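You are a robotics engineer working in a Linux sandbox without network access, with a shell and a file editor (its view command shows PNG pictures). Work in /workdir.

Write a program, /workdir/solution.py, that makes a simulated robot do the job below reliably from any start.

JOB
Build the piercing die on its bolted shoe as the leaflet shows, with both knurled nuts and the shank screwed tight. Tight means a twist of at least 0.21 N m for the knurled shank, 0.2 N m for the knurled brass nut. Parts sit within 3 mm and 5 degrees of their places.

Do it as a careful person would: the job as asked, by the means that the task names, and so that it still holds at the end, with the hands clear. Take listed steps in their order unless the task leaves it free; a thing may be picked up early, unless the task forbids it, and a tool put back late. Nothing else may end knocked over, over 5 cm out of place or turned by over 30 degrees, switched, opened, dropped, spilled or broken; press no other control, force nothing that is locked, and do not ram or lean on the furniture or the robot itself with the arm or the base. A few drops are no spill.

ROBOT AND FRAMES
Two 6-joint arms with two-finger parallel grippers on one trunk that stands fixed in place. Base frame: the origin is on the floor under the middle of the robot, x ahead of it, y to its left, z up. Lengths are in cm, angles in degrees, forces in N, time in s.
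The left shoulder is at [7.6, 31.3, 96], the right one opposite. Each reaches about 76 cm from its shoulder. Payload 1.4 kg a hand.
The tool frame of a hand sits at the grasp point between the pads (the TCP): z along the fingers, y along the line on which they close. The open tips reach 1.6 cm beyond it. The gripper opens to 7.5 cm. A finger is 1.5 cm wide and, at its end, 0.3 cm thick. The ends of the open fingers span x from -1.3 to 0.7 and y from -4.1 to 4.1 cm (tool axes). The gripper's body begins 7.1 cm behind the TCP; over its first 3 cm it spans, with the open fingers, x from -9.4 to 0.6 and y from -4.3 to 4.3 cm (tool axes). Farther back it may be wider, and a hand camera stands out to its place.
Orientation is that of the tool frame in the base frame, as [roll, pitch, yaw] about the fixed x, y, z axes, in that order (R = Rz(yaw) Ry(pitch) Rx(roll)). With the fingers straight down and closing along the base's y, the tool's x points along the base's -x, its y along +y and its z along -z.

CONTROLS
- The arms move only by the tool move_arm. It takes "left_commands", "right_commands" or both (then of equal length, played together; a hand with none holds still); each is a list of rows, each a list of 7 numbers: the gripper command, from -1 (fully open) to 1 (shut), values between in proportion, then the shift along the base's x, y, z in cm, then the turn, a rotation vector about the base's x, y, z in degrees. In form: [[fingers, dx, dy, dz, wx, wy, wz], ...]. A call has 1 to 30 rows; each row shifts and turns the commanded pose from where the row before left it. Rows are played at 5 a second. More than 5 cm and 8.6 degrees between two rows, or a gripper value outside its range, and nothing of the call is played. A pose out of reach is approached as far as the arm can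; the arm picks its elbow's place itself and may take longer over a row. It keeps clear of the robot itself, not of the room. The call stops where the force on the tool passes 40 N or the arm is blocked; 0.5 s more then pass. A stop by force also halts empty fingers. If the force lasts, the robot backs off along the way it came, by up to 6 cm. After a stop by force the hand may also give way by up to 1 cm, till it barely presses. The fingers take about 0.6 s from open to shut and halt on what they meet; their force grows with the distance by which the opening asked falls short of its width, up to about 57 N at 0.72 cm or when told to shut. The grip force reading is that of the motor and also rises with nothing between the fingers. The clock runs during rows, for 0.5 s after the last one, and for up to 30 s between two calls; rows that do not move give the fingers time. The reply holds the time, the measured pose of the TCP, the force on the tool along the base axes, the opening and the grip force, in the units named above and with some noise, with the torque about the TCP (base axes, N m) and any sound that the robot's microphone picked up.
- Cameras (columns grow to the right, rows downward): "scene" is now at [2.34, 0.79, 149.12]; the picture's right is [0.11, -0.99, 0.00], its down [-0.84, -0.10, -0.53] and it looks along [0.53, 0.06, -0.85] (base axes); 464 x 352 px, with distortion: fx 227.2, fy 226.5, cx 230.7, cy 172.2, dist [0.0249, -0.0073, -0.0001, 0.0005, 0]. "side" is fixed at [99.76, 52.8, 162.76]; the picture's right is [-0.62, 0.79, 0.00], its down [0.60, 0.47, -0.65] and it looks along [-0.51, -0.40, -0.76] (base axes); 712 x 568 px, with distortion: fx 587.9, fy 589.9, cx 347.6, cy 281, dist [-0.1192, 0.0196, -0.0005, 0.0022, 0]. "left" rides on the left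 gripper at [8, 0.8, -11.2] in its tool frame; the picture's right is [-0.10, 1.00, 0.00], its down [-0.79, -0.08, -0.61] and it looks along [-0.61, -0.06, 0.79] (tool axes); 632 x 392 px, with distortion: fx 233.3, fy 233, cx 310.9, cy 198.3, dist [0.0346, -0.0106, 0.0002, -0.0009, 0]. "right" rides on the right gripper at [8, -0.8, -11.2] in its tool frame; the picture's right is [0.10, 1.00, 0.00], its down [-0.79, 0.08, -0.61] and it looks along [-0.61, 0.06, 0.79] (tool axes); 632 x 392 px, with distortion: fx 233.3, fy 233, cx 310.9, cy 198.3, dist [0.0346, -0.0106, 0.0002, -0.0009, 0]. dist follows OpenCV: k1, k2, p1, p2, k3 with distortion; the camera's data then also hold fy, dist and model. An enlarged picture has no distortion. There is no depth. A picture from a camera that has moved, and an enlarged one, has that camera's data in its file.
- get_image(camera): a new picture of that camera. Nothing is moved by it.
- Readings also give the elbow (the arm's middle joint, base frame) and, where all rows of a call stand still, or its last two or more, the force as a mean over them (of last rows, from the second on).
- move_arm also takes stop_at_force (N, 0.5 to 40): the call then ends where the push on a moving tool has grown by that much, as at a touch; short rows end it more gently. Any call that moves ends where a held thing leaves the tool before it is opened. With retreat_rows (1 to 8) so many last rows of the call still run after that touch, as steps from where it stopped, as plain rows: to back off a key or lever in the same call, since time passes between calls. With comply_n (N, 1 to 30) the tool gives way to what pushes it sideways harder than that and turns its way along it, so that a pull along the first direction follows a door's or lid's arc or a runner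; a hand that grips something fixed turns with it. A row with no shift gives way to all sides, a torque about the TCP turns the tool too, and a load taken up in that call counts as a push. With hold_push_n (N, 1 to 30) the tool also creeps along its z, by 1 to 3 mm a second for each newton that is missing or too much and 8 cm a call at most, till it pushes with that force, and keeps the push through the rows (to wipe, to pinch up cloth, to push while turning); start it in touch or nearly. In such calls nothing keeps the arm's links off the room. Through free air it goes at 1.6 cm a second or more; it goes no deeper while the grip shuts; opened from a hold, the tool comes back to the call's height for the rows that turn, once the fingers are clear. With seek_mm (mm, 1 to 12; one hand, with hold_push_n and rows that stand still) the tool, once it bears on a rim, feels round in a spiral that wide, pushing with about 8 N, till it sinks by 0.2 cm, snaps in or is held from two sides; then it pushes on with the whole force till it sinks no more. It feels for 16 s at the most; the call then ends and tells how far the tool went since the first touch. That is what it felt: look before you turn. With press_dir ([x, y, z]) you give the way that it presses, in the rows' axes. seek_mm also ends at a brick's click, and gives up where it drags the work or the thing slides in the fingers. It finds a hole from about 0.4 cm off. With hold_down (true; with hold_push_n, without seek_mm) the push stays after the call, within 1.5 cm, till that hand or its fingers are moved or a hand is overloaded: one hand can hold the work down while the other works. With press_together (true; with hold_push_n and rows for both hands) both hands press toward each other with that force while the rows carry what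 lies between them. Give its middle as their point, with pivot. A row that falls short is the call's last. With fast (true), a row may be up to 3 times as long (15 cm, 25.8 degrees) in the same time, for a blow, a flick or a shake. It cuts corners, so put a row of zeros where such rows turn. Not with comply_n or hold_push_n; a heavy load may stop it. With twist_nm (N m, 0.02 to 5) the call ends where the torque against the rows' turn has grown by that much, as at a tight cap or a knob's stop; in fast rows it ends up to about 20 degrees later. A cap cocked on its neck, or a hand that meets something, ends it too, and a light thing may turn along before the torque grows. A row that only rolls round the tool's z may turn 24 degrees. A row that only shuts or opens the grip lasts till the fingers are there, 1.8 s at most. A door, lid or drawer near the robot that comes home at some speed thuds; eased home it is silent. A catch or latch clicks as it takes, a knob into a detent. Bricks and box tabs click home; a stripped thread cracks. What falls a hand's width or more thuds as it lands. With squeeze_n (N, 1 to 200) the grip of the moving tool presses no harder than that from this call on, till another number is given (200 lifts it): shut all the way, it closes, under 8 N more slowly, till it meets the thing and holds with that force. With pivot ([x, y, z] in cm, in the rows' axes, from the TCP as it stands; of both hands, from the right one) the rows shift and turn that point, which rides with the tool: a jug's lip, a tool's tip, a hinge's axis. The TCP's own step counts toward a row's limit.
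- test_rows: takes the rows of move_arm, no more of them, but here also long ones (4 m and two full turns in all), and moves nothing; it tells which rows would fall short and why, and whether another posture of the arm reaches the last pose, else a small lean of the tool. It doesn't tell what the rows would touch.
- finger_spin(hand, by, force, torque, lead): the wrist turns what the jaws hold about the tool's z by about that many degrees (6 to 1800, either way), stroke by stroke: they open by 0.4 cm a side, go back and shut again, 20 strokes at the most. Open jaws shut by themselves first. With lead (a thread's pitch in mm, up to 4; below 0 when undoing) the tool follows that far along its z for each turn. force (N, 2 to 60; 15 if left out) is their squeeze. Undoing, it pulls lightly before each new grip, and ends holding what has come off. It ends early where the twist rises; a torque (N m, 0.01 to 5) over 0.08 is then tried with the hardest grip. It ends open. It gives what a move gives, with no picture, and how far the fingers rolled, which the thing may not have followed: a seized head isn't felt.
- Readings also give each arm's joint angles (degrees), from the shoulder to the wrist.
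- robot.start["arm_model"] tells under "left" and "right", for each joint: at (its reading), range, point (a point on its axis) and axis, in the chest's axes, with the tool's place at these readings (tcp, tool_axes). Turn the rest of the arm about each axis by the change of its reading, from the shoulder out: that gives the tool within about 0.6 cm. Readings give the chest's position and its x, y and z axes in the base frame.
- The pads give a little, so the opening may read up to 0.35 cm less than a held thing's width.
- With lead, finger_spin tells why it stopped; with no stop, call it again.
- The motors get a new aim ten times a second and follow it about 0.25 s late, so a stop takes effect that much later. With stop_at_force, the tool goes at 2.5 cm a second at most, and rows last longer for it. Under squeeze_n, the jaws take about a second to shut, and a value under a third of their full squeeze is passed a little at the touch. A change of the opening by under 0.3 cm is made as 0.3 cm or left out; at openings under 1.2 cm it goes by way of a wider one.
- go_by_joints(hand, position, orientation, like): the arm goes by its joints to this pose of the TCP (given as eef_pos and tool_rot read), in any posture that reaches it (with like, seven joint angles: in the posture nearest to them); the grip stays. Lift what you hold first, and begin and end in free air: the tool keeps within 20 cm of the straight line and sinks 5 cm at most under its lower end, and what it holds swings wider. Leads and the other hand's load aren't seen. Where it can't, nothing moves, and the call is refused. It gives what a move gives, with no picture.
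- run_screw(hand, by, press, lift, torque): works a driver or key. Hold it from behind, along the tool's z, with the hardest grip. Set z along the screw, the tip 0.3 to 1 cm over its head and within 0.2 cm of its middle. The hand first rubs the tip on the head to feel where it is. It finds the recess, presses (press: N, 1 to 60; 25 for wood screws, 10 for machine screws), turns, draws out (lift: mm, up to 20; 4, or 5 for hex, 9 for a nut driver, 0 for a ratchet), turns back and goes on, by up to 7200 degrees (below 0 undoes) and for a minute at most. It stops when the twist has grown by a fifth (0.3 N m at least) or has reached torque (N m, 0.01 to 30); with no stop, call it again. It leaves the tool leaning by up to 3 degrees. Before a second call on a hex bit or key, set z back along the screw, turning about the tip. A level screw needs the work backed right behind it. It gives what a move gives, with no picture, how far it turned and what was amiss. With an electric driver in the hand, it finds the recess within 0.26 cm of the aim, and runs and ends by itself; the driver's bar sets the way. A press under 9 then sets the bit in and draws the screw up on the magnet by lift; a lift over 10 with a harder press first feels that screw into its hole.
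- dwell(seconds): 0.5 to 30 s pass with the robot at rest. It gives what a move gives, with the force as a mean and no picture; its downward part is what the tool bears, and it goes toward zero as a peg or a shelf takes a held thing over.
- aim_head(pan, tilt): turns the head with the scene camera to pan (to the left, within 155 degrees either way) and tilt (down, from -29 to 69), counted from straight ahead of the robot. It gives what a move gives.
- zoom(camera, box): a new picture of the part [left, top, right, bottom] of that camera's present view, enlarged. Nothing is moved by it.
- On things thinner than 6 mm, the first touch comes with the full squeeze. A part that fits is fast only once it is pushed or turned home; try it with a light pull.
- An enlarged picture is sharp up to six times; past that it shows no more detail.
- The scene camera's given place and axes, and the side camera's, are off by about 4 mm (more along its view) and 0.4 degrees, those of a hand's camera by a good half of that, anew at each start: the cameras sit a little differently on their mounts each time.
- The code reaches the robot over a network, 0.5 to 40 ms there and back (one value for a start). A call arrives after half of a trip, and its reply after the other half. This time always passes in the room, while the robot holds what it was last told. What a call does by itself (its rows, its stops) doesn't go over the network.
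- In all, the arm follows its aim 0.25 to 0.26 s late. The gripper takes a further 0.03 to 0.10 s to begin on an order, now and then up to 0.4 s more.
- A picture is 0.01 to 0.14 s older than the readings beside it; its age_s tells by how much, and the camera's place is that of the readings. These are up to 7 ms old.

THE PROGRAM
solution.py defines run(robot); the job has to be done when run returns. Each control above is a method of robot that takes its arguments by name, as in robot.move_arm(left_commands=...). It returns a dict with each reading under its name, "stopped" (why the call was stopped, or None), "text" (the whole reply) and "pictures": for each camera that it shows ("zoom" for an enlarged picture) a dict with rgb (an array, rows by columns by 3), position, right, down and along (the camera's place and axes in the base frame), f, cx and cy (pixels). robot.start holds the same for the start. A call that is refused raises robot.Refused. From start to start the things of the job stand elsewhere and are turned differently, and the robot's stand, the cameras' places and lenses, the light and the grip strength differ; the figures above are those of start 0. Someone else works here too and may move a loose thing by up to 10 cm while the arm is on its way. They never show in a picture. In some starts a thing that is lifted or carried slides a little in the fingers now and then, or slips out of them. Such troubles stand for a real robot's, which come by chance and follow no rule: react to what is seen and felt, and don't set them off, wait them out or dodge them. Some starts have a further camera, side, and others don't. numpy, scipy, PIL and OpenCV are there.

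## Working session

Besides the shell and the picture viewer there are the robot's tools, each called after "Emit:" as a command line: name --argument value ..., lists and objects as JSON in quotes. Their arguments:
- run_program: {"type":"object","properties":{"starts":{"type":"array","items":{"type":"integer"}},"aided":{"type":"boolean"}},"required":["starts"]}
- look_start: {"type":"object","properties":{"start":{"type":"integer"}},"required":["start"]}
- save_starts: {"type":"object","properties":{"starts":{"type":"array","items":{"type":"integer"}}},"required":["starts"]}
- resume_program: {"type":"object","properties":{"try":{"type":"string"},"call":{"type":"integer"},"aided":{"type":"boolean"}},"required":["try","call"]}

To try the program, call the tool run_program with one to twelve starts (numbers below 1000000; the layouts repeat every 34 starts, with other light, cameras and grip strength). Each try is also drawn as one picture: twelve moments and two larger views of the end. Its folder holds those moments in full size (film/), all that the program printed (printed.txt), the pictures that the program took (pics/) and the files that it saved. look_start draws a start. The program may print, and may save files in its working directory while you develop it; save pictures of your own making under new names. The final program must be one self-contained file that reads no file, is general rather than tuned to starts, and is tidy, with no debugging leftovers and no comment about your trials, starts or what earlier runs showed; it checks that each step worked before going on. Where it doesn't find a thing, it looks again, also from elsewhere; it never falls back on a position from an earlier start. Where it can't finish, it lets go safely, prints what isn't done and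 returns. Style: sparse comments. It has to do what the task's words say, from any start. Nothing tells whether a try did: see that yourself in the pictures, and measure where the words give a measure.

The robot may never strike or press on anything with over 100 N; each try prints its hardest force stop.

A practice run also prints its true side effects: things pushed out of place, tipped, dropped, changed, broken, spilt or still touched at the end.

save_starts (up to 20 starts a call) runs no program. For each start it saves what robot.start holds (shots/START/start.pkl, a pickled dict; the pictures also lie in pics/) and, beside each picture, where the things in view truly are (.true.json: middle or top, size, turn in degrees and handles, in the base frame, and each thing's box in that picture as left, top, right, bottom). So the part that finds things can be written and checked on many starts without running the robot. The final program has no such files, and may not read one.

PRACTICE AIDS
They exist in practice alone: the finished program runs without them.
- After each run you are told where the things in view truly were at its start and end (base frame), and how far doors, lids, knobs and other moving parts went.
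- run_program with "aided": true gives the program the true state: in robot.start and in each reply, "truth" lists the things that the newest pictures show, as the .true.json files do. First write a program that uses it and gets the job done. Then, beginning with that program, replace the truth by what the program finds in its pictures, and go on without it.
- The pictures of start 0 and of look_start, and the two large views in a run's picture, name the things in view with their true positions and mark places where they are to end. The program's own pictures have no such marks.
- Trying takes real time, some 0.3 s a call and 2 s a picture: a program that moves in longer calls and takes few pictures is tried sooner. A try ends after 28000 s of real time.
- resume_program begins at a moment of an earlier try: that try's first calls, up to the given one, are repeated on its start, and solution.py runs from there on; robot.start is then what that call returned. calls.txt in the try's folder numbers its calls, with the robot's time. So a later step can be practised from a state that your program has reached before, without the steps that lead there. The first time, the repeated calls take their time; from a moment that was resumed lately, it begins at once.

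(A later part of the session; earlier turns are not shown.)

```bash
cd /workdir; cat src/d_find.py
```

```text
# ---------------------------------------------------------------- finding things

CELL, CORNER, CELLS = .2, np.array([-10., -100.]), (550, 1000)
BENCH = np.array([[16, -95.], [86, 95.]])
TIPPINGS = np.array([turn((a, b, 0)) for a in range(-12, 13, 2) for b in range(-12, 13, 2)])


def cells(P):
    at = ((P[..., :2] - CORNER) / CELL).astype(int)
    return np.clip(at[..., 0], 0, CELLS[0] - 1), np.clip(at[..., 1], 0, CELLS[1] - 1)


def relief(bodies):
    """The height of the table and all that is on it, cell by cell."""
    heights = np.full(CELLS, TABLE, np.float32)
    for body in bodies:
        P = body.points()
        np.maximum.at(heights, cells(P), P[:, 2].astype(np.float32))
    return heights


def settled(view, body, heights):
    """The pose in which a body rests on the things under it, and still shows in the same place of a view."""
    uv, pose = view.project(body.points(50)), body.pose
    for _ in range(5):
        centre = apply(pose, body.shape.centre)
        P = centre + (apply(pose, body.shape.skin[:500]) - centre) @ TIPPINGS.swapaxes(1, 2)
        lifts = (heights[cells(P)] - P[..., 2]).max(1)
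        k = (lifts - 2 * TIPPINGS[:, 2, 2]).argmin()
        pose, P = nudged(pose, np.r_[0, 0, lifts[k], turn_of(TIPPINGS[k])], centre), P[k, :50] + lifts[k] * Z
        seen = view.on_level(uv, P[:, 2:])
        yaw = np.angle(np.vdot(*((Q - Q.mean(0)) @ (1, 1j, 0) for Q in (P, seen))), True)
        pose = nudged(pose, np.r_[.7 * (seen - P).mean(0), 0, 0, yaw], P.mean(0))
    return pose


def disc(radius):
    return cv2.getStructuringElement(cv2.MORPH_ELLIPSE, (2 * round(radius) + 1,) * 2)


class Overview(View):
    """Pictures from one place, joined into one that looks straight down, with maps of its colours."""

    SCALE = 12.0

    def __init__(self, views):
        eye, (low, high) = views[0].eye, BENCH
        f, (cy, cx) = self.SCALE * (eye[2] - TABLE), (high - eye[:2]) * self.SCALE
        size = tuple(int(s) for s in (high - low)[::-1] * self.SCALE)
        total = np.zeros(size[::-1] + (4,), np.float32)
        for view in views:
            free = np.pad(np.ones(view.size[::-1] - 2, np.uint8), 1)
            weight = np.minimum(cv2.distanceTransform(free, cv2.DIST_L2, 3), 10)[..., None]
            lens = np.array([[view.f, 0, view.centre[0]], [0, view.f, view.centre[1]], [0, 0, 1]])
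            H = np.array([[f, 0, cx], [0, f, cy], [0, 0, 1]]) @ np.array([-Y, -X, -Z]) @ view.pose[:3, :3] @ np.linalg.inv(lens)
            total += cv2.warpPerspective(np.dstack([view.rgb * weight, weight]), H, size, flags=cv2.INTER_CUBIC)
        rgb = np.clip(total[..., :3] / np.maximum(total[..., 3:], .1), 0, 255).astype(np.uint8)
        super().__init__(dict(rgb=rgb, f=f, cx=cx, cy=cy, position=eye, right=-Y, down=-X, along=-Z))
        self.seen = total[..., 3] > 1
        self.hues = -np.diff(np.log(cv2.GaussianBlur(rgb, (0, 0), 1) + np.float32(4)), axis=2)
        hues = self.hues[::3, ::3][self.seen[::3, ::3]]
        woody = hues[(hues[:, 1] > .1) & (hues[:, 1] < .6)]
        self.hues -= np.median(woody if len(woody) else hues, 0)
        self.tints = {name: np.clip(2.5 - 2 * np.hypot(self.hues[..., 0] - a, self.hues[..., 1] - b) / stray, 0, 1) * self.seen
                      for name, (a, b, stray) in TINTS.items()}
        self.strange = np.max([self.tints[name] for name in TINTS if name not in ('wood', 'beech')], 0)

    def table(self):
        """Corners of the table top."""
        wood = (self.tints['wood'] > .5).astype(np.uint8)
        for size in (13, 61):
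            wood = cv2.morphologyEx(wood, cv2.MORPH_OPEN, np.ones((size, size)))
            rim = max(cv2.findContours(wood, cv2.RETR_EXTERNAL, cv2.CHAIN_APPROX_SIMPLE)[0], key=cv2.contourArea)
            wood = cv2.fillPoly(0 * wood, [rim], 1)
        return self.on_level(cv2.convexHull(rim)[:, 0], TABLE)

    def keep_to(self, corners):
        self.corners = corners
        top, over = (self.within(P) for P in (corners, np.vstack([corners, corners + 5 * Z])))
        self.strange *= cv2.erode(top, disc(8))
        for tint in self.tints.values():
            tint *= over

    def within(self, P):
        return cv2.fillConvexPoly(np.zeros(self.seen.shape, np.uint8), cv2.convexHull(self.project(P).astype(np.int32)), 1)

    def leaflet(self):
        """The leaflet and its foot, from the lower rim of the largest pale patch at the back."""
        pale = (self.tints['grey'] > .5) & (self.tones[..., 0] > .8 * np.median(self.tones[..., 0][self.tints['wood'] > .5]))
        pale = cv2.morphologyEx(pale.astype(np.uint8), cv2.MORPH_OPEN, np.ones((3, 3)))
        _, labels, stats, _ = cv2.connectedComponentsWithStats(pale)
        back = [k for k in range(1, len(stats)) if stats[k, 2] > 25 * self.SCALE and stats[k, 1] < 5 * self.SCALE]
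        if not back:
            return []
        patch = labels == max(back, key=lambda k: stats[k, 4])
        columns = np.flatnonzero(patch.any(0))
        rim = self.on_level(np.c_[columns, len(patch) - 1 - patch[::-1, columns].argmax(0)], TABLE)
        lines = [(a, unit(b - a)) for a, b in zip(rim[::5], rim[len(rim) // 3::5])]
        on_line = max((rim[norm(np.cross(rim - a, d)) < .25] for a, d in lines), key=len)
        pose = flat(*(on_line[0] + on_line[-1]) / 2, heading(on_line[0] - on_line[-1]))
        return [Body(LEAFLET, pose @ frame(R=turn(X * 22))), Body(LEAFLET_FOOT, pose @ frame(-10 * Y))]

    def explain(self, body, others=()):
        """Takes a found body's edges and colour out of the search for further things."""
        mask = np.zeros(self.seen.shape, np.uint8)
        uv = np.rint(self.project(apply(body.pose, outline(self, body, others, 1)[0]))).astype(int)
        mask[uv[:, 1], uv[:, 0]] = 1
        self.edges[cv2.dilate(mask, disc(2)) > 0] = 0
        uv = self.project(body.points())
        uv = np.rint(uv[self.inside(uv)]).astype(int)
        mask[uv[:, 1], uv[:, 0]] = 1
        self.strange[cv2.dilate(mask, disc(7)) > 0] = 0
        if body.shape not in (SHOE, BLOCK):
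            self.tints[body.shape.tint][cv2.dilate(mask, disc(2)) > 0] = 0

    def patches(self, tint=None, least=.25):
        """Middles and areas of the patches that no found body explains, largest first."""
        mask = (self.strange * (self.tints[tint] if tint else 1) > .5).astype(np.uint8)
        mask = cv2.morphologyEx(cv2.morphologyEx(mask, cv2.MORPH_OPEN, disc(1)), cv2.MORPH_CLOSE, disc(4))
        _, _, stats, middles = cv2.connectedComponentsWithStats(mask)
        found = zip(middles[1:], stats[1:, 4] / self.SCALE ** 2)
        return sorted((p for p in found if p[1] > least), key=lambda p: -p[1])

    def hints(self, shape, rests, count):
        """Likely places and rests of a shape, by the rims and colour of its top alone, and the middle of each rest's top."""
        coarse = not shape.round
        step = 5 if coarse else 2 if len(rests) > 1 else 1
        field = cv2.GaussianBlur(self.edges, (0, 0), .6 * step + .3).reshape(-1, 2)
        tint = self.tints[shape.tint]
        near = cv2.blur(tint, (int(self.SCALE * (4 if coarse else 1.5)),) * 2)
        spots = np.argwhere(near[::step, ::step] > (.4 if coarse else .2))[:, ::-1] * step
        best, which, tops = np.zeros(len(spots)), np.zeros(len(spots), int), []
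        for k, rest in enumerate(rests):
            body = Body(shape, rest)
            P, D = body.edges(body.middle + 50 * Z, max(.15, shape.radius / 15))
            P, D = apply(rest, P), D @ rest[:3, :3].T
            tops.append(np.array([*body.middle[:2], np.median(P[:, 2])]))
            level = abs(P[:, 2] - tops[k][2]) < .4
            face = body.points(600)
            face = face[face[:, 2] > tops[k][2] - .2][:30]
            scale = -self.f / (self.eye[2] - TABLE - tops[k][2])

            def places(points, spots):
                uv = np.rint((points - tops[k])[:, 1::-1] * scale).astype(int)
                return (spots @ (1, self.size[0]))[:, None] + uv @ (1, self.size[0])

            cover = tint.ravel().take(places(face, spots), mode='clip').mean(1)
            good = np.flatnonzero(cover > (.55 if coarse else .25))
            a, b = D[level, 0], -D[level, 1]
            rims = field.take(places(P[level], spots[good]), 0, mode='clip').reshape(len(good), 2 * len(a))
            score = rims @ np.c_[a * a - b * b, 2 * a * b].ravel().astype(np.float32) / len(a) * np.minimum(cover[good], .8)
            better = score > best[good]
            best[good[better]], which[good[better]] = score[better], k
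        found = []
        while len(found) < count and len(best) and best.max() > .04:
            i = best.argmax()
            if inland(self.corners, self.on_level(spots[i], TABLE + tops[which[i]][2])) > 2:
                found.append((spots[i], which[i]))
            best[norm(spots - spots[i]) < self.SCALE * min(shape.radius * .6, 1.5)] = 0
        return found, tops

    def rate(self, body, others):
        P, D = outline(self, body, others, 2)
        share = len(P) / max(len(outline(self, body, (), 2)[0]), 1)
        uv, n = drawn(self, body, P, D)
        seen = sample(self.seen.astype(np.uint8), uv) > 0
        face = body.points(150)
        face = face[~np.any([o.hides(face, self.eye, 0) for o in others] + [np.zeros(len(face))], 0)]
        if seen.sum() < 12 or len(face) < 10:
            return 0.0
        rims = np.max([support(self.edges, uv + k * n, n) for k in (-.7, 0, .7)], 0)[seen].mean()
        cover = sample(self.tints[body.shape.tint], self.project(face)).mean()
        return rims * min(1, .4 + cover * (3 if body.shape is PILLAR and not is_lying(body.pose) else 1.2)) * min(1, .5 + share * seen.mean())

    def aimed(self, body):
        """Shifts a body by up to 1.5 cm to where its whole outline fits best, and tells how well."""
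        P, D = outline(self, body, (), 3)
        if len(P) < 8:
            return 0.0
        uv, n = drawn(self, body, P, D)
        score, at = peak(slide(self.edges, uv, n, 18, 1.2))
        body.pose = shifted(body.pose, self.on_level(self.project(body.middle) + at - 18, body.middle[2]) - body.middle)
        return score

    def confirms(self, body, others):
        """Whether a body is still in its place, or hidden there."""
        twin = Body(body.shape, body.pose)
        if len(outline(self, twin, others)[0]) < .4 * len(outline(self, twin)[0]):
            return True
        self.aimed(twin)
        refine([self], [twin.loosen(leeway((.3, .3, 0), (0, 0, 3)))], others, (3, 2, 1.5))
        if self.rate(twin, others) < .25:
            return False
        body.pose = twin.pose
        return True

    def search(self, shape, rests, known, count, upset):
        """Fitted and rated bodies of a shape, on the table or on known things, or after a fall also leaning on them."""
        heights, found = relief(known), []
        hints, tops = self.hints(shape, rests, count)
        if shape.round:
            hints += [(uv, 0) for uv, _ in self.patches(shape.tint)[:count] if all(norm(uv - h[0]) > 5 for h in hints)]
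        for uv, k in hints:
            levels = np.arange(TABLE + 14, TABLE + .5, -.05)
            below = heights[cells(self.on_level(uv, levels[:, None] + tops[k][2]))]
            perches = [*below[abs(below - levels) < .04][:1]] if shape.round else []
            for z in [TABLE] + perches:
                tries = range(len(rests)) if shape.round else {k, (k + len(rests) // 2) % len(rests)} if shape is RACK else [k]
                bodies = [Body(shape, shifted(rests[i], self.on_level(uv, z + tops[i][2]) - tops[i])) for i in tries]
                hinted = [Body(shape, bodies[k].pose)] if shape.round else []
                for body in hinted + sorted(bodies, key=self.aimed)[-2:] if shape.round or shape is RACK else bodies:
                    near = [o for o in known if norm((o.middle - body.middle)[:2]) < o.shape.radius + shape.radius + 12]
                    refine([self], [body.loosen(leeway((.5, .5, 0), (0, 0, 8)))], near, (4, 3, 2, 1.5) if len(rests) > 1 else (2, 1.5))
                    fits = [(0, body)]
                    if upset and z == TABLE and heights[cells(body.points(200))].max() > TABLE + .3:
                        askew = Body(shape, settled(self, body, heights))
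                        self.aimed(askew)
                        refine([self], [askew.loosen(leeway((.4, .4, .05), (2, 2, 5)))], near, (4, 3, 2, 1.5))
                        fits.append((.06, askew))
                    found += [(self.rate(fit, near) - doubt, fit) for doubt, fit in fits if has_room(fit, near, self.corners)]
        return found


def inland(corners, p):
    return cv2.pointPolygonTest(corners[:, :2].astype(np.float32), (float(p[0]), float(p[1])), True)


def clash(a, b):
    if norm(a.middle - b.middle) > a.shape.radius + b.shape.radius:
        return False
    small, large = sorted((a, b), key=lambda body: body.shape.radius)
    P = small.points(300)
    return np.mean(large.distance(P) < -.15) > .04 or (large.shape.round and np.mean(
        norm(np.cross(P - large.position, large.axis)) < large.shape.grip.width / 2) > .5 and abs(a.middle - b.middle)[2] < 1.5)


def has_room(body, others, corners):
    above = body.points(300)[:, 2].min() > TABLE - .5
    return above and inland(corners, body.middle) > 2.5 and not any(clash(body, other) for other in others)


def haunting(ghosts, body):
    """How often a part of this kind has been sought in vain at this place."""
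    return sum(ghost.shape is body.shape and norm(ghost.middle - body.middle) < 2 for ghost in ghosts)


def is_lying(pose):
    return abs(pose[2, 2]) < .6


def is_askew(body):
    plain = [0, 180] + ([angle(body.shape.lying[:3, 2], Z)] if body.shape.round else [])
    return abs(angle(body.axis, Z) - np.array(plain)).min() > 4


def rests_of(shape, upset=False):
    """The kinds of pose in which a shape may rest on a level top at the origin: as it is laid out, or also after a fall."""
    if not shape.round:
        return [[flat(0, 0, 0, yaw) for yaw in np.arange(0, 360 if shape is RACK else 180, 40 / shape.radius)]]
    kinds = [[np.eye(4)]]
    if upset and shape not in REVERSIBLE:
        kinds.append([frame(shape.high[2] * Z) @ hinge(1, 180)])
    if shape in (SHANK, PIN) or upset and shape is not DISC:
        yaws = np.arange(0, 180 if shape in REVERSIBLE else 360, min(20, 25 / shape.radius))
        kinds.append([flat(0, 0, 0, yaw) @ shape.lying for yaw in yaws])
    return kinds


def take_overview(robot, pan=0, tilt=57):
    robot.aim_head(pan=pan, tilt=tilt)
    whole = View(robot.get_image(camera='scene')['pictures']['scene'])
    uv = whole.project(np.stack(np.meshgrid(np.arange(19, 85, 2.), np.arange(-82, 83, 2.), TABLE + 1), -1).reshape(-1, 3))
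    uv = uv[whole.inside(uv, -4)]
    (w, h), tiles = whole.size * whole.f / 1100, []
    for top in np.arange(max(uv[:, 1].min() - 6, 0), uv[:, 1].max(), h - 4):
        band = np.clip(uv[abs(uv[:, 1] - top - h / 2) < h / 2 + 6, 0], 0, whole.size[0])
        for left in np.linspace(band.min(), band.max() - w, max(int((np.ptp(band) - 4) / (w - 4)), 0) + 1):
            corner = np.clip((left, top), 0, whole.size - (w, h))
            box = np.r_[corner, corner + (w, h)].round(1).tolist()
            tiles.append(View(robot.zoom(camera='scene', box=box)['pictures']['zoom']))
    overview = Overview(tiles)
    overview.keep_to(overview.table())
    return overview


def find_parts(overview, known, wanted, upset=False, ghosts=(), least=.3):
    """Finds as many as it can of the wanted shapes, the plain ones first so that they explain their edges."""
    known, wanted, found = list(known), list(wanted), []

    def offer(score, body):
        if score > least and body.shape in wanted and not any(clash(body, other) for other in known):
            note('  found %s %.2f' % (body.name, score), body.position, body.axis)  # dev
            wanted.remove(body.shape)
            found.append(body)
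            known.append(body)
            overview.explain(body, known)

    def racked(shape):
        for rack in [body for body in known if body.shape is RACK]:
            for x, bore in RACK_HOLES:
                if shape in wanted and 0 < bore - shape.solids[0].outside[1, 1] < .2:
                    body = Body(shape, rack.pose @ frame((x, 0, .6))).loosen(leeway((.1, .1, 0), (2, 2, 0)), Z)
                    refine([overview], [body], known, (4, 3, 2, 1.5))
                    yield overview.rate(body, known) + .05, body

    for body in known:
        overview.explain(body, known)
    for group in ([SHOE], [RACK], [PILLAR, PUNCH], [HOLDER], [STRIPPER], [BLOCK], [DISC, SPRING, SPACER, BUSH, NUT, SHANK], [BUTTON], [PIN]):
        rated = [hit for shape in group if shape in (PILLAR, PUNCH) for hit in racked(shape)]
        rated += [hit for shape in group if shape in wanted and (upset or shape not in (PILLAR, PUNCH)) for rests in rests_of(shape, upset)
                  for hit in overview.search(shape, rests, known, wanted.count(shape) + 4, upset)]
        for hit in sorted([(score - .1 * min(haunting(ghosts, body), 3), body) for score, body in rated], key=lambda hit: -hit[0]):
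            offer(*hit)
    return found
```

```bash
cd /workdir; cat src/f_plan.py
```

```text
# ---------------------------------------------------------------- planning

MARGINS = (0, .2, .4, .6, 1., 1.6, 2.4)
TIGHTNESS = np.array([np.inf, 10, 5, 2.5, 1.3, .5, .15, 0])
EYE = np.array([8, 0, -11.2])
DETOUR = 3.5
STROKE_STEP, KNURL_TIP = 4, .45

# One carry: the part is taken at the pose `start`, with the tool at `grasp` in its frame, and brought to the pose `end`.
Carry = namedtuple('Carry', 'cost arm grasp start end final')


def spaced(a, b, step):
    return np.linspace(a, b, int((b - a) / step) + 2)


@lru_cache
def hand_cloud(opening):
    """Points on the hand, its camera and the wrist (tool frame), and the room that each should keep beneath it."""
    points = []
    for z in (1.6, 1.2, .6, -.2, -1.3, -2.3, -3.3, -4.2, -5, -5.8):
        xs = spaced(Finger.back(z) + .05, .6, .5 if z > 0 else 1.1)
        points += [(x, side * (opening / 2 + u), z) for x in xs for u in (0, Finger.thickness(z)) for side in (1, -1)]
    half = max(4.6, opening / 2 + 3.2)
    points += [(x, y, -6.1) for x in spaced(-9.8, 1, 1.4) for y in spaced(-half, half, 1.4)]
    points += [(x, y, -8.8) for x in (-9.8, 1) for y in spaced(-half, half, 1.4)]
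    points += [(x, y, z) for x, z in ((3, -12), (5, -11.5), (7, -10.3), (8.5, -10.3), (9.6, -11.5), (9.6, -13.5)) for y in (-2, 0, 2)]
    points += [(7.5 * np.cos(a) - 4.4, 7.5 * np.sin(a), z) for a in np.arange(0, 6.2, .4) for z in (-15, -22)]
    points = np.array(points)
    return points, .02 + .055 * (TIP - points[:, 2])


def placed(T, P):
    return P @ np.swapaxes(T[..., :3, :3], -1, -2) + T[..., None, :3, 3]


class Room:
    """Height maps of the things on the table, widened by each margin, and a side from which hands should come by choice."""

    def __init__(self, bodies, favour=np.zeros(3)):
        heights, self.favour = relief(bodies), favour
        (x0, x1), (y0, y1) = cells(np.array([[-10, -41], [16.8, 41]]))
        heights[x0:x1, y0:y1] = 92
        self.maps = [cv2.dilate(heights, disc(margin / CELL)) for margin in MARGINS]

    def gap(self, P, margin=-1):
        return P[..., 2] - self.maps[margin][cells(P)]

    def clearance(self, T, opening):
        """How many of the margins the hand keeps in each of the poses T."""
        cloud, sink = hand_cloud(round(opening, 1))
        kept = np.zeros(len(T), int)
        for first in range(0, len(T), 500):
            rows = np.arange(first, min(first + 500, len(T)))
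            P = placed(T[rows], cloud)
            at, z = np.ravel_multi_index(cells(P), CELLS), P[..., 2] - sink
            for k in reversed(range(len(MARGINS))):
                free = (z > self.maps[k].take(at)).all(1)
                kept[rows[free]] = k + 1
                rows, at, z = rows[~free], at[~free], z[~free]
        return kept

    def tightness(self, first, last):
        """The cost of the narrowest place on straight ways of the shut hand."""
        return TIGHTNESS[np.min([self.clearance(T, 0) for T in np.linspace(first, last, 6)], 0)]

    def hidden(self, T, point):
        """The share of the way from a point to the hand's camera that is barred."""
        way = placed(T, EYE[None]) - point
        return (self.gap(point + np.linspace(.12, .95, 17)[:, None] * way, 1) < 0).mean(-1)


def upright_grasp(tip, tilt):
    """A hold from above on a part's axis, with the lowest corner of the fingers at a height."""
    cross, sine = np.clip(tilt / 45, -.3, .42), np.sin(np.radians(tilt))
    height = tip + max((.6 - cross) * sine, -(.55 + cross) * sine)
    return frame(height * Z) @ hinge(1, -tilt) @ DOWN @ frame((-cross, 0, -TIP))


def cross_grasp(shape, tilt):
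    """A hold on a turned part that lies on its side."""
    grip = shape.grip
    height = max((grip.low + grip.high) / 2, grip.high - 1.3)
    bite = min(.5, apply(shape.lying, height * Z)[2] - .35)
    # The fingers keep off the end on which the part may stand.
    spare = .25 + abs(turn(Y * tilt)[2]) @ (.65, 0, bite)
    height = max(height, spare) if abs(tilt) < 90 else min(height, shape.high[2] - spare)
    return frame(height * Z) @ hinge(1, -tilt) @ DOWN @ frame((.1 * bite, 0, bite - TIP))


def span(shape, grasp):
    """The width of all that a grasp has between its fingers."""
    x, y, z = apply(inv(grasp), shape.skin).T
    return np.ptp(y[(Finger.back(z) < x) & (x < .65) & (z < TIP)])


def grasps_of(shape, fallen):
    grasps = [upright_grasp(shape.grip.tip, tilt) for tilt in range(-30, 51, 5)]
    # The camera has to see past the block to the end of the shoe, and both ends of the holder.
    if shape is BLOCK:
        grasps = [shifted(G, -2 * X) for G in grasps]
    if shape is HOLDER:
        grasps = [hinge(2, yaw) @ G for yaw in range(45, 136, 15) for G in grasps]
    if fallen:
        grasps += [cross_grasp(shape, side * tilt) for tilt in np.arange(35, 146, 2.5) for side in (1, -1)]
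    cloud, sink = hand_cloud(round(shape.grip.width + 1.2, 1))
    body = Shape('', [Round([(0, shape.grip.width / 2), (shape.high[2], shape.grip.width / 2)])]) if shape.round else shape
    return np.array([G for G in grasps if (body.distance(apply(G, cloud)) > sink).all() and span(shape, G) < shape.grip.width + .35])


def equivalents(shape, pose, rolls=(0,)):
    """The poses that look like this one and in which the fingers close level, or rolled by so much around a lying part."""
    if not shape.round:
        return pose @ hinge(2, np.array([0, 180]))
    if is_lying(pose):
        level = frame(pose[:3, 3], turn(Z * heading(pose[:3, 2])) @ turn(Y * angle(Z, pose[:3, 2])))
        poses = level @ hinge(2, np.add.outer([0, 180], rolls).ravel())
    else:
        plumb = frame(pose[:3, 3], None if pose[2, 2] > 0 else turn(180 * Y))
        poses = (plumb if abs(pose[2, 2]) > .995 else pose) @ hinge(2, np.arange(0, 360, 12))
    if shape in REVERSIBLE:
        poses = np.concatenate([poses, poses @ frame(shape.high[2] * Z) @ hinge(1, 180)])
        poses = poses[poses[:, 2, 2] > -.6]
    return poses


def strain(arm, T, rise=0.0, bend=52):
    """How hard it is for an arm to take the poses T and to rise from them. It is unsteady with less than a certain bend."""
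    low, high = arm.joints_for(T), arm.joints_for(shifted(T, rise * Z))
    left = np.minimum(slack(low), slack(high))
    return np.where(left > 0, 3 * np.maximum(1 - left / 10, 0) ** 2 + (np.maximum(bend - low[..., 2], 0) / 9) ** 2, np.inf)


class Station:
    """A place where a part is taken or set down, with the cost of each arm and grasp there."""

    def __init__(self, room, arms, grasps, poses, opening, rise=5, easy_tilt=30, bend=52, extra=0.0, sight=None):
        self.poses = poses
        T = poses[:, None] @ grasps
        tilt = np.degrees(np.arccos(np.clip(-T[..., 2, 2], -1, 1)))
        cost = np.where(tilt < 62, (tilt / easy_tilt) ** 2, np.inf) + (T[..., 2, 1] / .3) ** 2 + np.reshape(extra, (-1, 1))
        cost = np.array([cost + norm(room.favour) - T[..., :3, 0] @ room.favour + strain(arm, T, rise, bend) for arm in arms])
        some = np.isfinite(cost).any(0)
        T = T[some]
        sight = T[:, None, :3, 3] + T[:, None, :3, 2] if sight is None else sight
        cost[:, some] += TIGHTNESS[room.clearance(T, min(opening, WIDEST))] + np.minimum(12 * room.hidden(shifted(T, 2 * Z), sight), 3)
        self.cost, self.best = cost.min(1), cost.argmin(1)

    def choice(self, other=0.0):
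        """The least cost together with other costs, the numbers of its arm and grasp, and the part's pose."""
        total = self.cost + other
        k, g = np.unravel_index(total.argmin(), total.shape)
        return total[k, g], k, g, self.poses[self.best[k, g]]


def free_spots(room, corners, start):
    """Open places on the table: the best of each strip in front of the robot, and one near the part."""
    P = np.stack(np.meshgrid(np.arange(26, 48, 1.), np.arange(-50, 51, 1.), TABLE + .3), -1).reshape(-1, 3)
    reach = cv2.distanceTransform((room.maps[0] < TABLE + .1).astype(np.uint8), cv2.DIST_L2, 5)[cells(P)] * CELL
    reach = np.minimum(reach, [inland(corners, p) - 2 for p in P])
    merit = np.minimum(reach, 11) - .03 * abs(P[:, 0] - 38) - .01 * norm(P - start)
    picks = [np.argmax(np.where(abs(P[:, 1] - y) <= 8, merit, -99)) for y in (-40, -24, -8, 8, 24, 40)]
    return [P[k] - .3 * Z for k in picks if reach[k] > 2.5]


def relay_stations(room, corners, arms, body, grasps, fallen):
    shape, stations, opening = body.shape, [], body.shape.grip.width + 1.2
    for spot in free_spots(room, corners, body.middle):
        rests = [shifted(rest, spot) for rest in ([flat(0, 0, 0, yaw) for yaw in range(0, 180, 15)] if not shape.round else [
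            flat(0, 0, 0, yaw) @ shape.lying for yaw in range(0, 360, 30)] if fallen else [])]
        for rest in rests:
            P = apply(rest, shape.skin[:200])
            if room.maps[4][cells(P)].max() < TABLE + .1 and min(inland(corners, p) for p in P[:20]) > 3:
                stations.append(Station(room, arms, grasps, equivalents(shape, rest), opening))
        if shape.round:
            leans = [0] + ([8, -8, 16, -16] if fallen and shape not in UNSTEADY else [])
            poses = [equivalents(shape, frame(spot + Z * shape.high[0] * np.sin(np.radians(abs(lean))))) @ hinge(1, lean) for lean in leans]
            extra = np.repeat(np.square(leans) / 100, len(poses[0])) + 15 * (shape in UNSTEADY)
            stations.append(Station(room, arms, grasps, np.concatenate(poses), opening, extra=extra))
    return stations


def start_station(room, arms, body, grasps):
    return Station(room, arms, grasps, equivalents(body.shape, body.pose, (0, -7, 7, -14, 14, -21, 21)), body.shape.grip.width + 1.2)


def plan_carry(room, corners, arms, body, goal=None, fallen=False):
    """The first carry of the cheapest way to bring a part to a goal station, or else to any open place."""
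    fallen = body.shape.round and (fallen or body.axis[2] < .6)
    grasps = grasps_of(body.shape, fallen)
    start, end = start_station(room, arms, body, grasps), goal(grasps) if goal else None
    if np.isinf(start.cost.min()):
        return None

    def link(a, b, rest=0.0):
        cost, k, g, pose = a.choice(b.cost)
        return Carry(cost + rest, arms[k], grasps[g], pose, b.poses[b.best[k, g]], b is end)

    options = [link(start, end)] if end else []
    if not end or options[0].cost > start.cost.min() + end.cost.min() + DETOUR:
        relays = relay_stations(room, corners, arms, body, grasps, fallen)
        rests = np.array([DETOUR + link(relay, end).cost if end else 0.0 for relay in relays])
        if end and relays:
            costs = np.array([relay.cost.ravel() for relay in relays])
            hops = np.array([(costs + cost).min(1) for cost in costs]) + DETOUR
            for _ in range(2):
                rests = np.minimum(rests, (hops + rests).min(1))
        options += [link(start, relay, rest) for relay, rest in zip(relays, rests)]
    best = min(options, key=lambda carry: carry.cost, default=None)
    if body.shape in UNSTEADY and not fallen and (not best or best.cost > 15):
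        return plan_carry(room, corners, arms, body, goal, True)
    return best if best and np.isfinite(best.cost) else None


def pushed(body, point, way):
    """The poses through which a part slides while a point of it is pushed along a way."""
    poses, point, step, spread = [body.pose], apply(inv(body.pose), point), way / 6, body.shape.radius ** 2 / 3.5
    for _ in range(6):
        middle = apply(poses[-1], body.shape.middle)
        lever = (apply(poses[-1], point) - middle) * (1, 1, 0)
        shift = (spread * step + lever * (lever @ step)) / (spread + lever @ lever)
        poses.append(nudged(poses[-1], np.r_[shift, np.degrees(np.cross(lever, shift)) / spread], middle))
    return np.array(poses)


def finger_tip_poses(arm, point, leans=(0, 15, 30, 45, 53)):
    """Poses with the tips of the shut fingers at a point."""
    toward = flat(*point, heading(point - base_of(arm.side)))
    T = np.array([toward @ hinge(1, -lean) @ hinge(2, roll) @ DOWN @ frame(-TIP * Z) for lean in leans for roll in range(-90, 91, 45)])
    T[:, 2, 3] += point[2] - placed(T, hand_cloud(0)[0])[..., 2].min(1)
    return T


def plan_nudge(room, arms, points, out, top, marks):
    """The arm and the pose with which shut fingers stand just off an upright face, near one of some points, and see some marks."""
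    options, hand = [], Body(hand_shape(0), np.eye(4))
    for arm in arms:
        for point in points:
            T = finger_tip_poses(arm, point)
            P = placed(T, hand_cloud(0)[0])
            T[:, :3, 3] += np.outer(.6 - np.where(P[..., 2] < top + .4, (P - point) @ out, 9).min(1), out)
            cost = strain(arm, T, 4, 58) + strain(arm, shifted(T, -2 * out)) + 10 * (1 + T[:, 2, 2]) + 2 * arm.parked
            cost += TIGHTNESS[room.clearance(T, 0)] + TIGHTNESS[room.clearance(shifted(T, 2 * Z - .8 * out), 0)]
            cost += [12 * np.mean(~arm.lens.inside(arm.lens.project(M)) | hand.hides(M, arm.lens.eye, .1)) for M in placed(inv(T), marks)]
            options.append((cost.min() + .3 * norm(point - points[0]), arm, T[cost.argmin()]))
    best = min(options, key=lambda option: option[0])
    return best[1:] if np.isfinite(best[0]) else None


def plan_shove(room, full_room, corners, arms, body):
    """The arm, and the first and last pose of its shut fingers, that push a part to where it is easiest to take."""
    P, grasps, options = body.points(), grasps_of(body.shape, body.axis[2] < .6), []
    floor = P[:, 2].min()
    for way in hinge(2, np.arange(0, 360, 30))[:, :3, 0]:
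        aside = (P - body.middle) @ np.cross(Z, way)
        for share in (0,) if body.shape.round and not is_lying(body.pose) else (-.65, 0, .65):
            row = P[abs(aside - share * aside.max()) < .4]
            point = row[(row @ way).argmin()] * (1, 1, 0) + floor * Z
            for length in (3.5, 6):
                slid = pushed(body, point, way * length)
                swept = placed(slid, body.shape.skin[:100]).reshape(-1, 3)
                crowded = np.mean(room.maps[0][cells(swept)] > floor + .3)
                if crowded > .03 or min(inland(corners, p) for p in swept[-20:]) < 2:
                    continue
                after = min(start_station(room, arms, Body(body.shape, slid[-1]), grasps).cost.min(), 20 + nearness(arms, slid[-1]))
                for arm in arms:
                    T = finger_tip_poses(arm, point + .3 * Z)
                    first = np.concatenate([shifted(T, -way * back) for back in (1.3, 2.2)])
                    last = np.tile(shifted(T, way * (length - .7)), (2, 1, 1))
                    cost = strain(arm, first, 3) + strain(arm, last, 3) + 4 * (1 + first[:, 2, 2])
                    if np.isfinite(cost).any():
                        cost += TIGHTNESS[full_room.clearance(first, 0)] + 2 * room.tightness(first, last)
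                        options.append((cost.min() + after + 200 * crowded + .1 * length - 2 * way @ room.favour, arm, first[cost.argmin()], last[cost.argmin()]))
    # A far part is raked in if no push makes it takeable, or if it might roll farther off.
    if nearness(arms, body.pose) > 24 and floor < TABLE + .25:
        cost = 0 if body.shape.round and is_lying(body.pose) else 20 + nearness(arms, body.pose)
        options += [(cost, *rake) for rake in rakes(room, arms, body)]
    best = min(options, key=lambda option: option[0], default=[np.inf])
    return best[1:] if np.isfinite(best[0]) else None


def rakes(room, arms, body):
    """Arms and poses with which shut fingers reach as far as they can over the top of a part, and draw it nearer."""
    centre, alone = apply(body.pose, body.shape.centre), Room([body])
    for arm in arms:
        out = unit((centre - base_of(arm.side)) * (1, 1, 0))
        first = np.concatenate([finger_tip_poses(arm, centre + beyond * out, (45, 53, 60, 64)) for beyond in np.arange(0, 4.1, .25)])
        first[:, 2, 3] += np.maximum(-alone.gap(placed(first, hand_cloud(0)[0]), 0).min(1), 0)
        last = shifted(first, -5 * out)
        cost = strain(arm, first, 3) + 10 * placed(first, TIP * Z[None])[:, 0, 2] + 3 * room.tightness(first, last)
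        if np.isfinite(cost).any():
            yield arm, first[cost.argmin()], last[cost.argmin()]


def nearness(arms, pose):
    return min(abs(norm((pose[:3, 3] - base_of(arm.side))[:2]) - 40) for arm in arms)


def lifted(arm, q, level, inward=0.0):
    """The joints with the tool raised to a level: straight up as far as they reach, then by the shoulder."""
    T = arm.pose_at(q)
    out = (T[:3, 3] - base_of(arm.side)) * (1, 1, 0)
    way = Z * max(level - T[2, 3], 0) - unit(out) * np.clip(norm(out) - 35, 0, inward)
    for step in arm.joints_for(np.array([shifted(T, way * share) for share in np.linspace(.1, 1, 10)])):
        if slack(step) < min(slack(q), 0) - .5:
            break
        q = step
    return q - np.eye(6)[1] * np.degrees(max(level - arm.pose_at(q)[2, 3], 0) / norm(out))


def route(room, arm, goal, opening):
    """Corners in joint space of the lowest way to a goal on which the hand and its load stay well clear."""
    cloud, sink = hand_cloud(round(opening, 1))
    if arm.held:
        load = apply(arm.in_hand, arm.held.shape.skin[:200])
        cloud, sink = np.vstack([cloud, load]), np.r_[sink, np.zeros(len(load))]
    options = []
    lowest = min(arm.pose[2, 3], arm.pose_at(goal)[2, 3])
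    for inward in (0, 10):
        for level in np.arange(lowest, 109, 2.):
            corners = [arm.q, lifted(arm, arm.q, level, inward), lifted(arm, goal, level, inward), goal]
            across = np.linspace(*corners[1:3], int(abs(corners[2] - corners[1]).max() / 2.5) + 2)
            ends = np.vstack([np.linspace(*corners[:2], 5), np.linspace(*corners[2:], 5)])
            lack = max(2 - (room.gap(placed(arm.pose_at(across), cloud)) - sink).min(), 0)
            lack += max(-(room.gap(placed(arm.pose_at(ends), cloud), 2) - sink).min(), 0)
            options.append((round(lack, 1), len(options), corners))
            if lack == 0:
                return corners
    return min(options)[2]


def seat_station(room, arms, seat, pose, grasps):
    poses = equivalents(seat.shape, shifted(pose, seat.drop * Z))
    rise = seat.entry - seat.z - seat.drop + 2
    station = Station(room, arms, grasps, poses, seat.shape.grip.width + .7, rise, 24, 64, sight=pose[:3, 3] + Z * (seat.entry - seat.z + .5))
    # The foot of a long part is hidden from a camera right above it.
    slant = np.degrees(np.arccos(unit(placed(grasps, EYE[None])[:, 0])[:, 2]))
    station.cost += (np.maximum(20 - slant, 0) / 5) ** 2 * (seat.shape in (PILLAR, PUNCH))
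    return station


def viewpoints(room, arm, point, distances, slant=38):
    """Joints from which a hand's camera looks at a point, so many degrees off the fingers' way: one for each of three sides."""
    found, sight = [], turn(-Y * slant) @ Z
    for spin in np.array([-55, 0, 55]) * arm.side:
        poses = np.array([flat(*point, heading(point - base_of(arm.side)) + spin) @ hinge(1, -tilt) @ DOWN @ frame(-EYE - far * sight)
                          for far in distances for tilt in (-10, 0, 10, 20, 30)])
        joints = arm.joints_for(poses)
        fine = (slack(joints) > 5) & (poses[:, 2, 3] > TABLE + 11) & (room.clearance(shifted(poses, -3 * Z), WIDEST) > 6)
        found += list(joints[fine][:1])
    return found


def stroke_poses(room, arm, place, opening):
    """The best clockwise run of tool poses around an upright part, with its merit."""
    options = []
    for tilt in range(15, 46, 5):
        yaws = heading(place - base_of(arm.side)) + np.arange(120, -121, -STROKE_STEP)
        poses = frame(place) @ hinge(2, yaws) @ upright_grasp(KNURL_TIP, tilt)
        joints = arm.joints_for(poses)
        fine = (slack(joints) > 1) & (room.clearance(poses, opening) > 0)
        for bend in (55, 45, 35):
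            run = max(np.split(np.arange(len(fine)), np.flatnonzero(~fine | (joints[:, 2] < bend))), key=len)[1:]
            options.append((len(run) - tilt / 4 + .8 * bend - 99 * (len(run) < 12), poses[run]))
    return max(options, key=lambda option: option[0])
```

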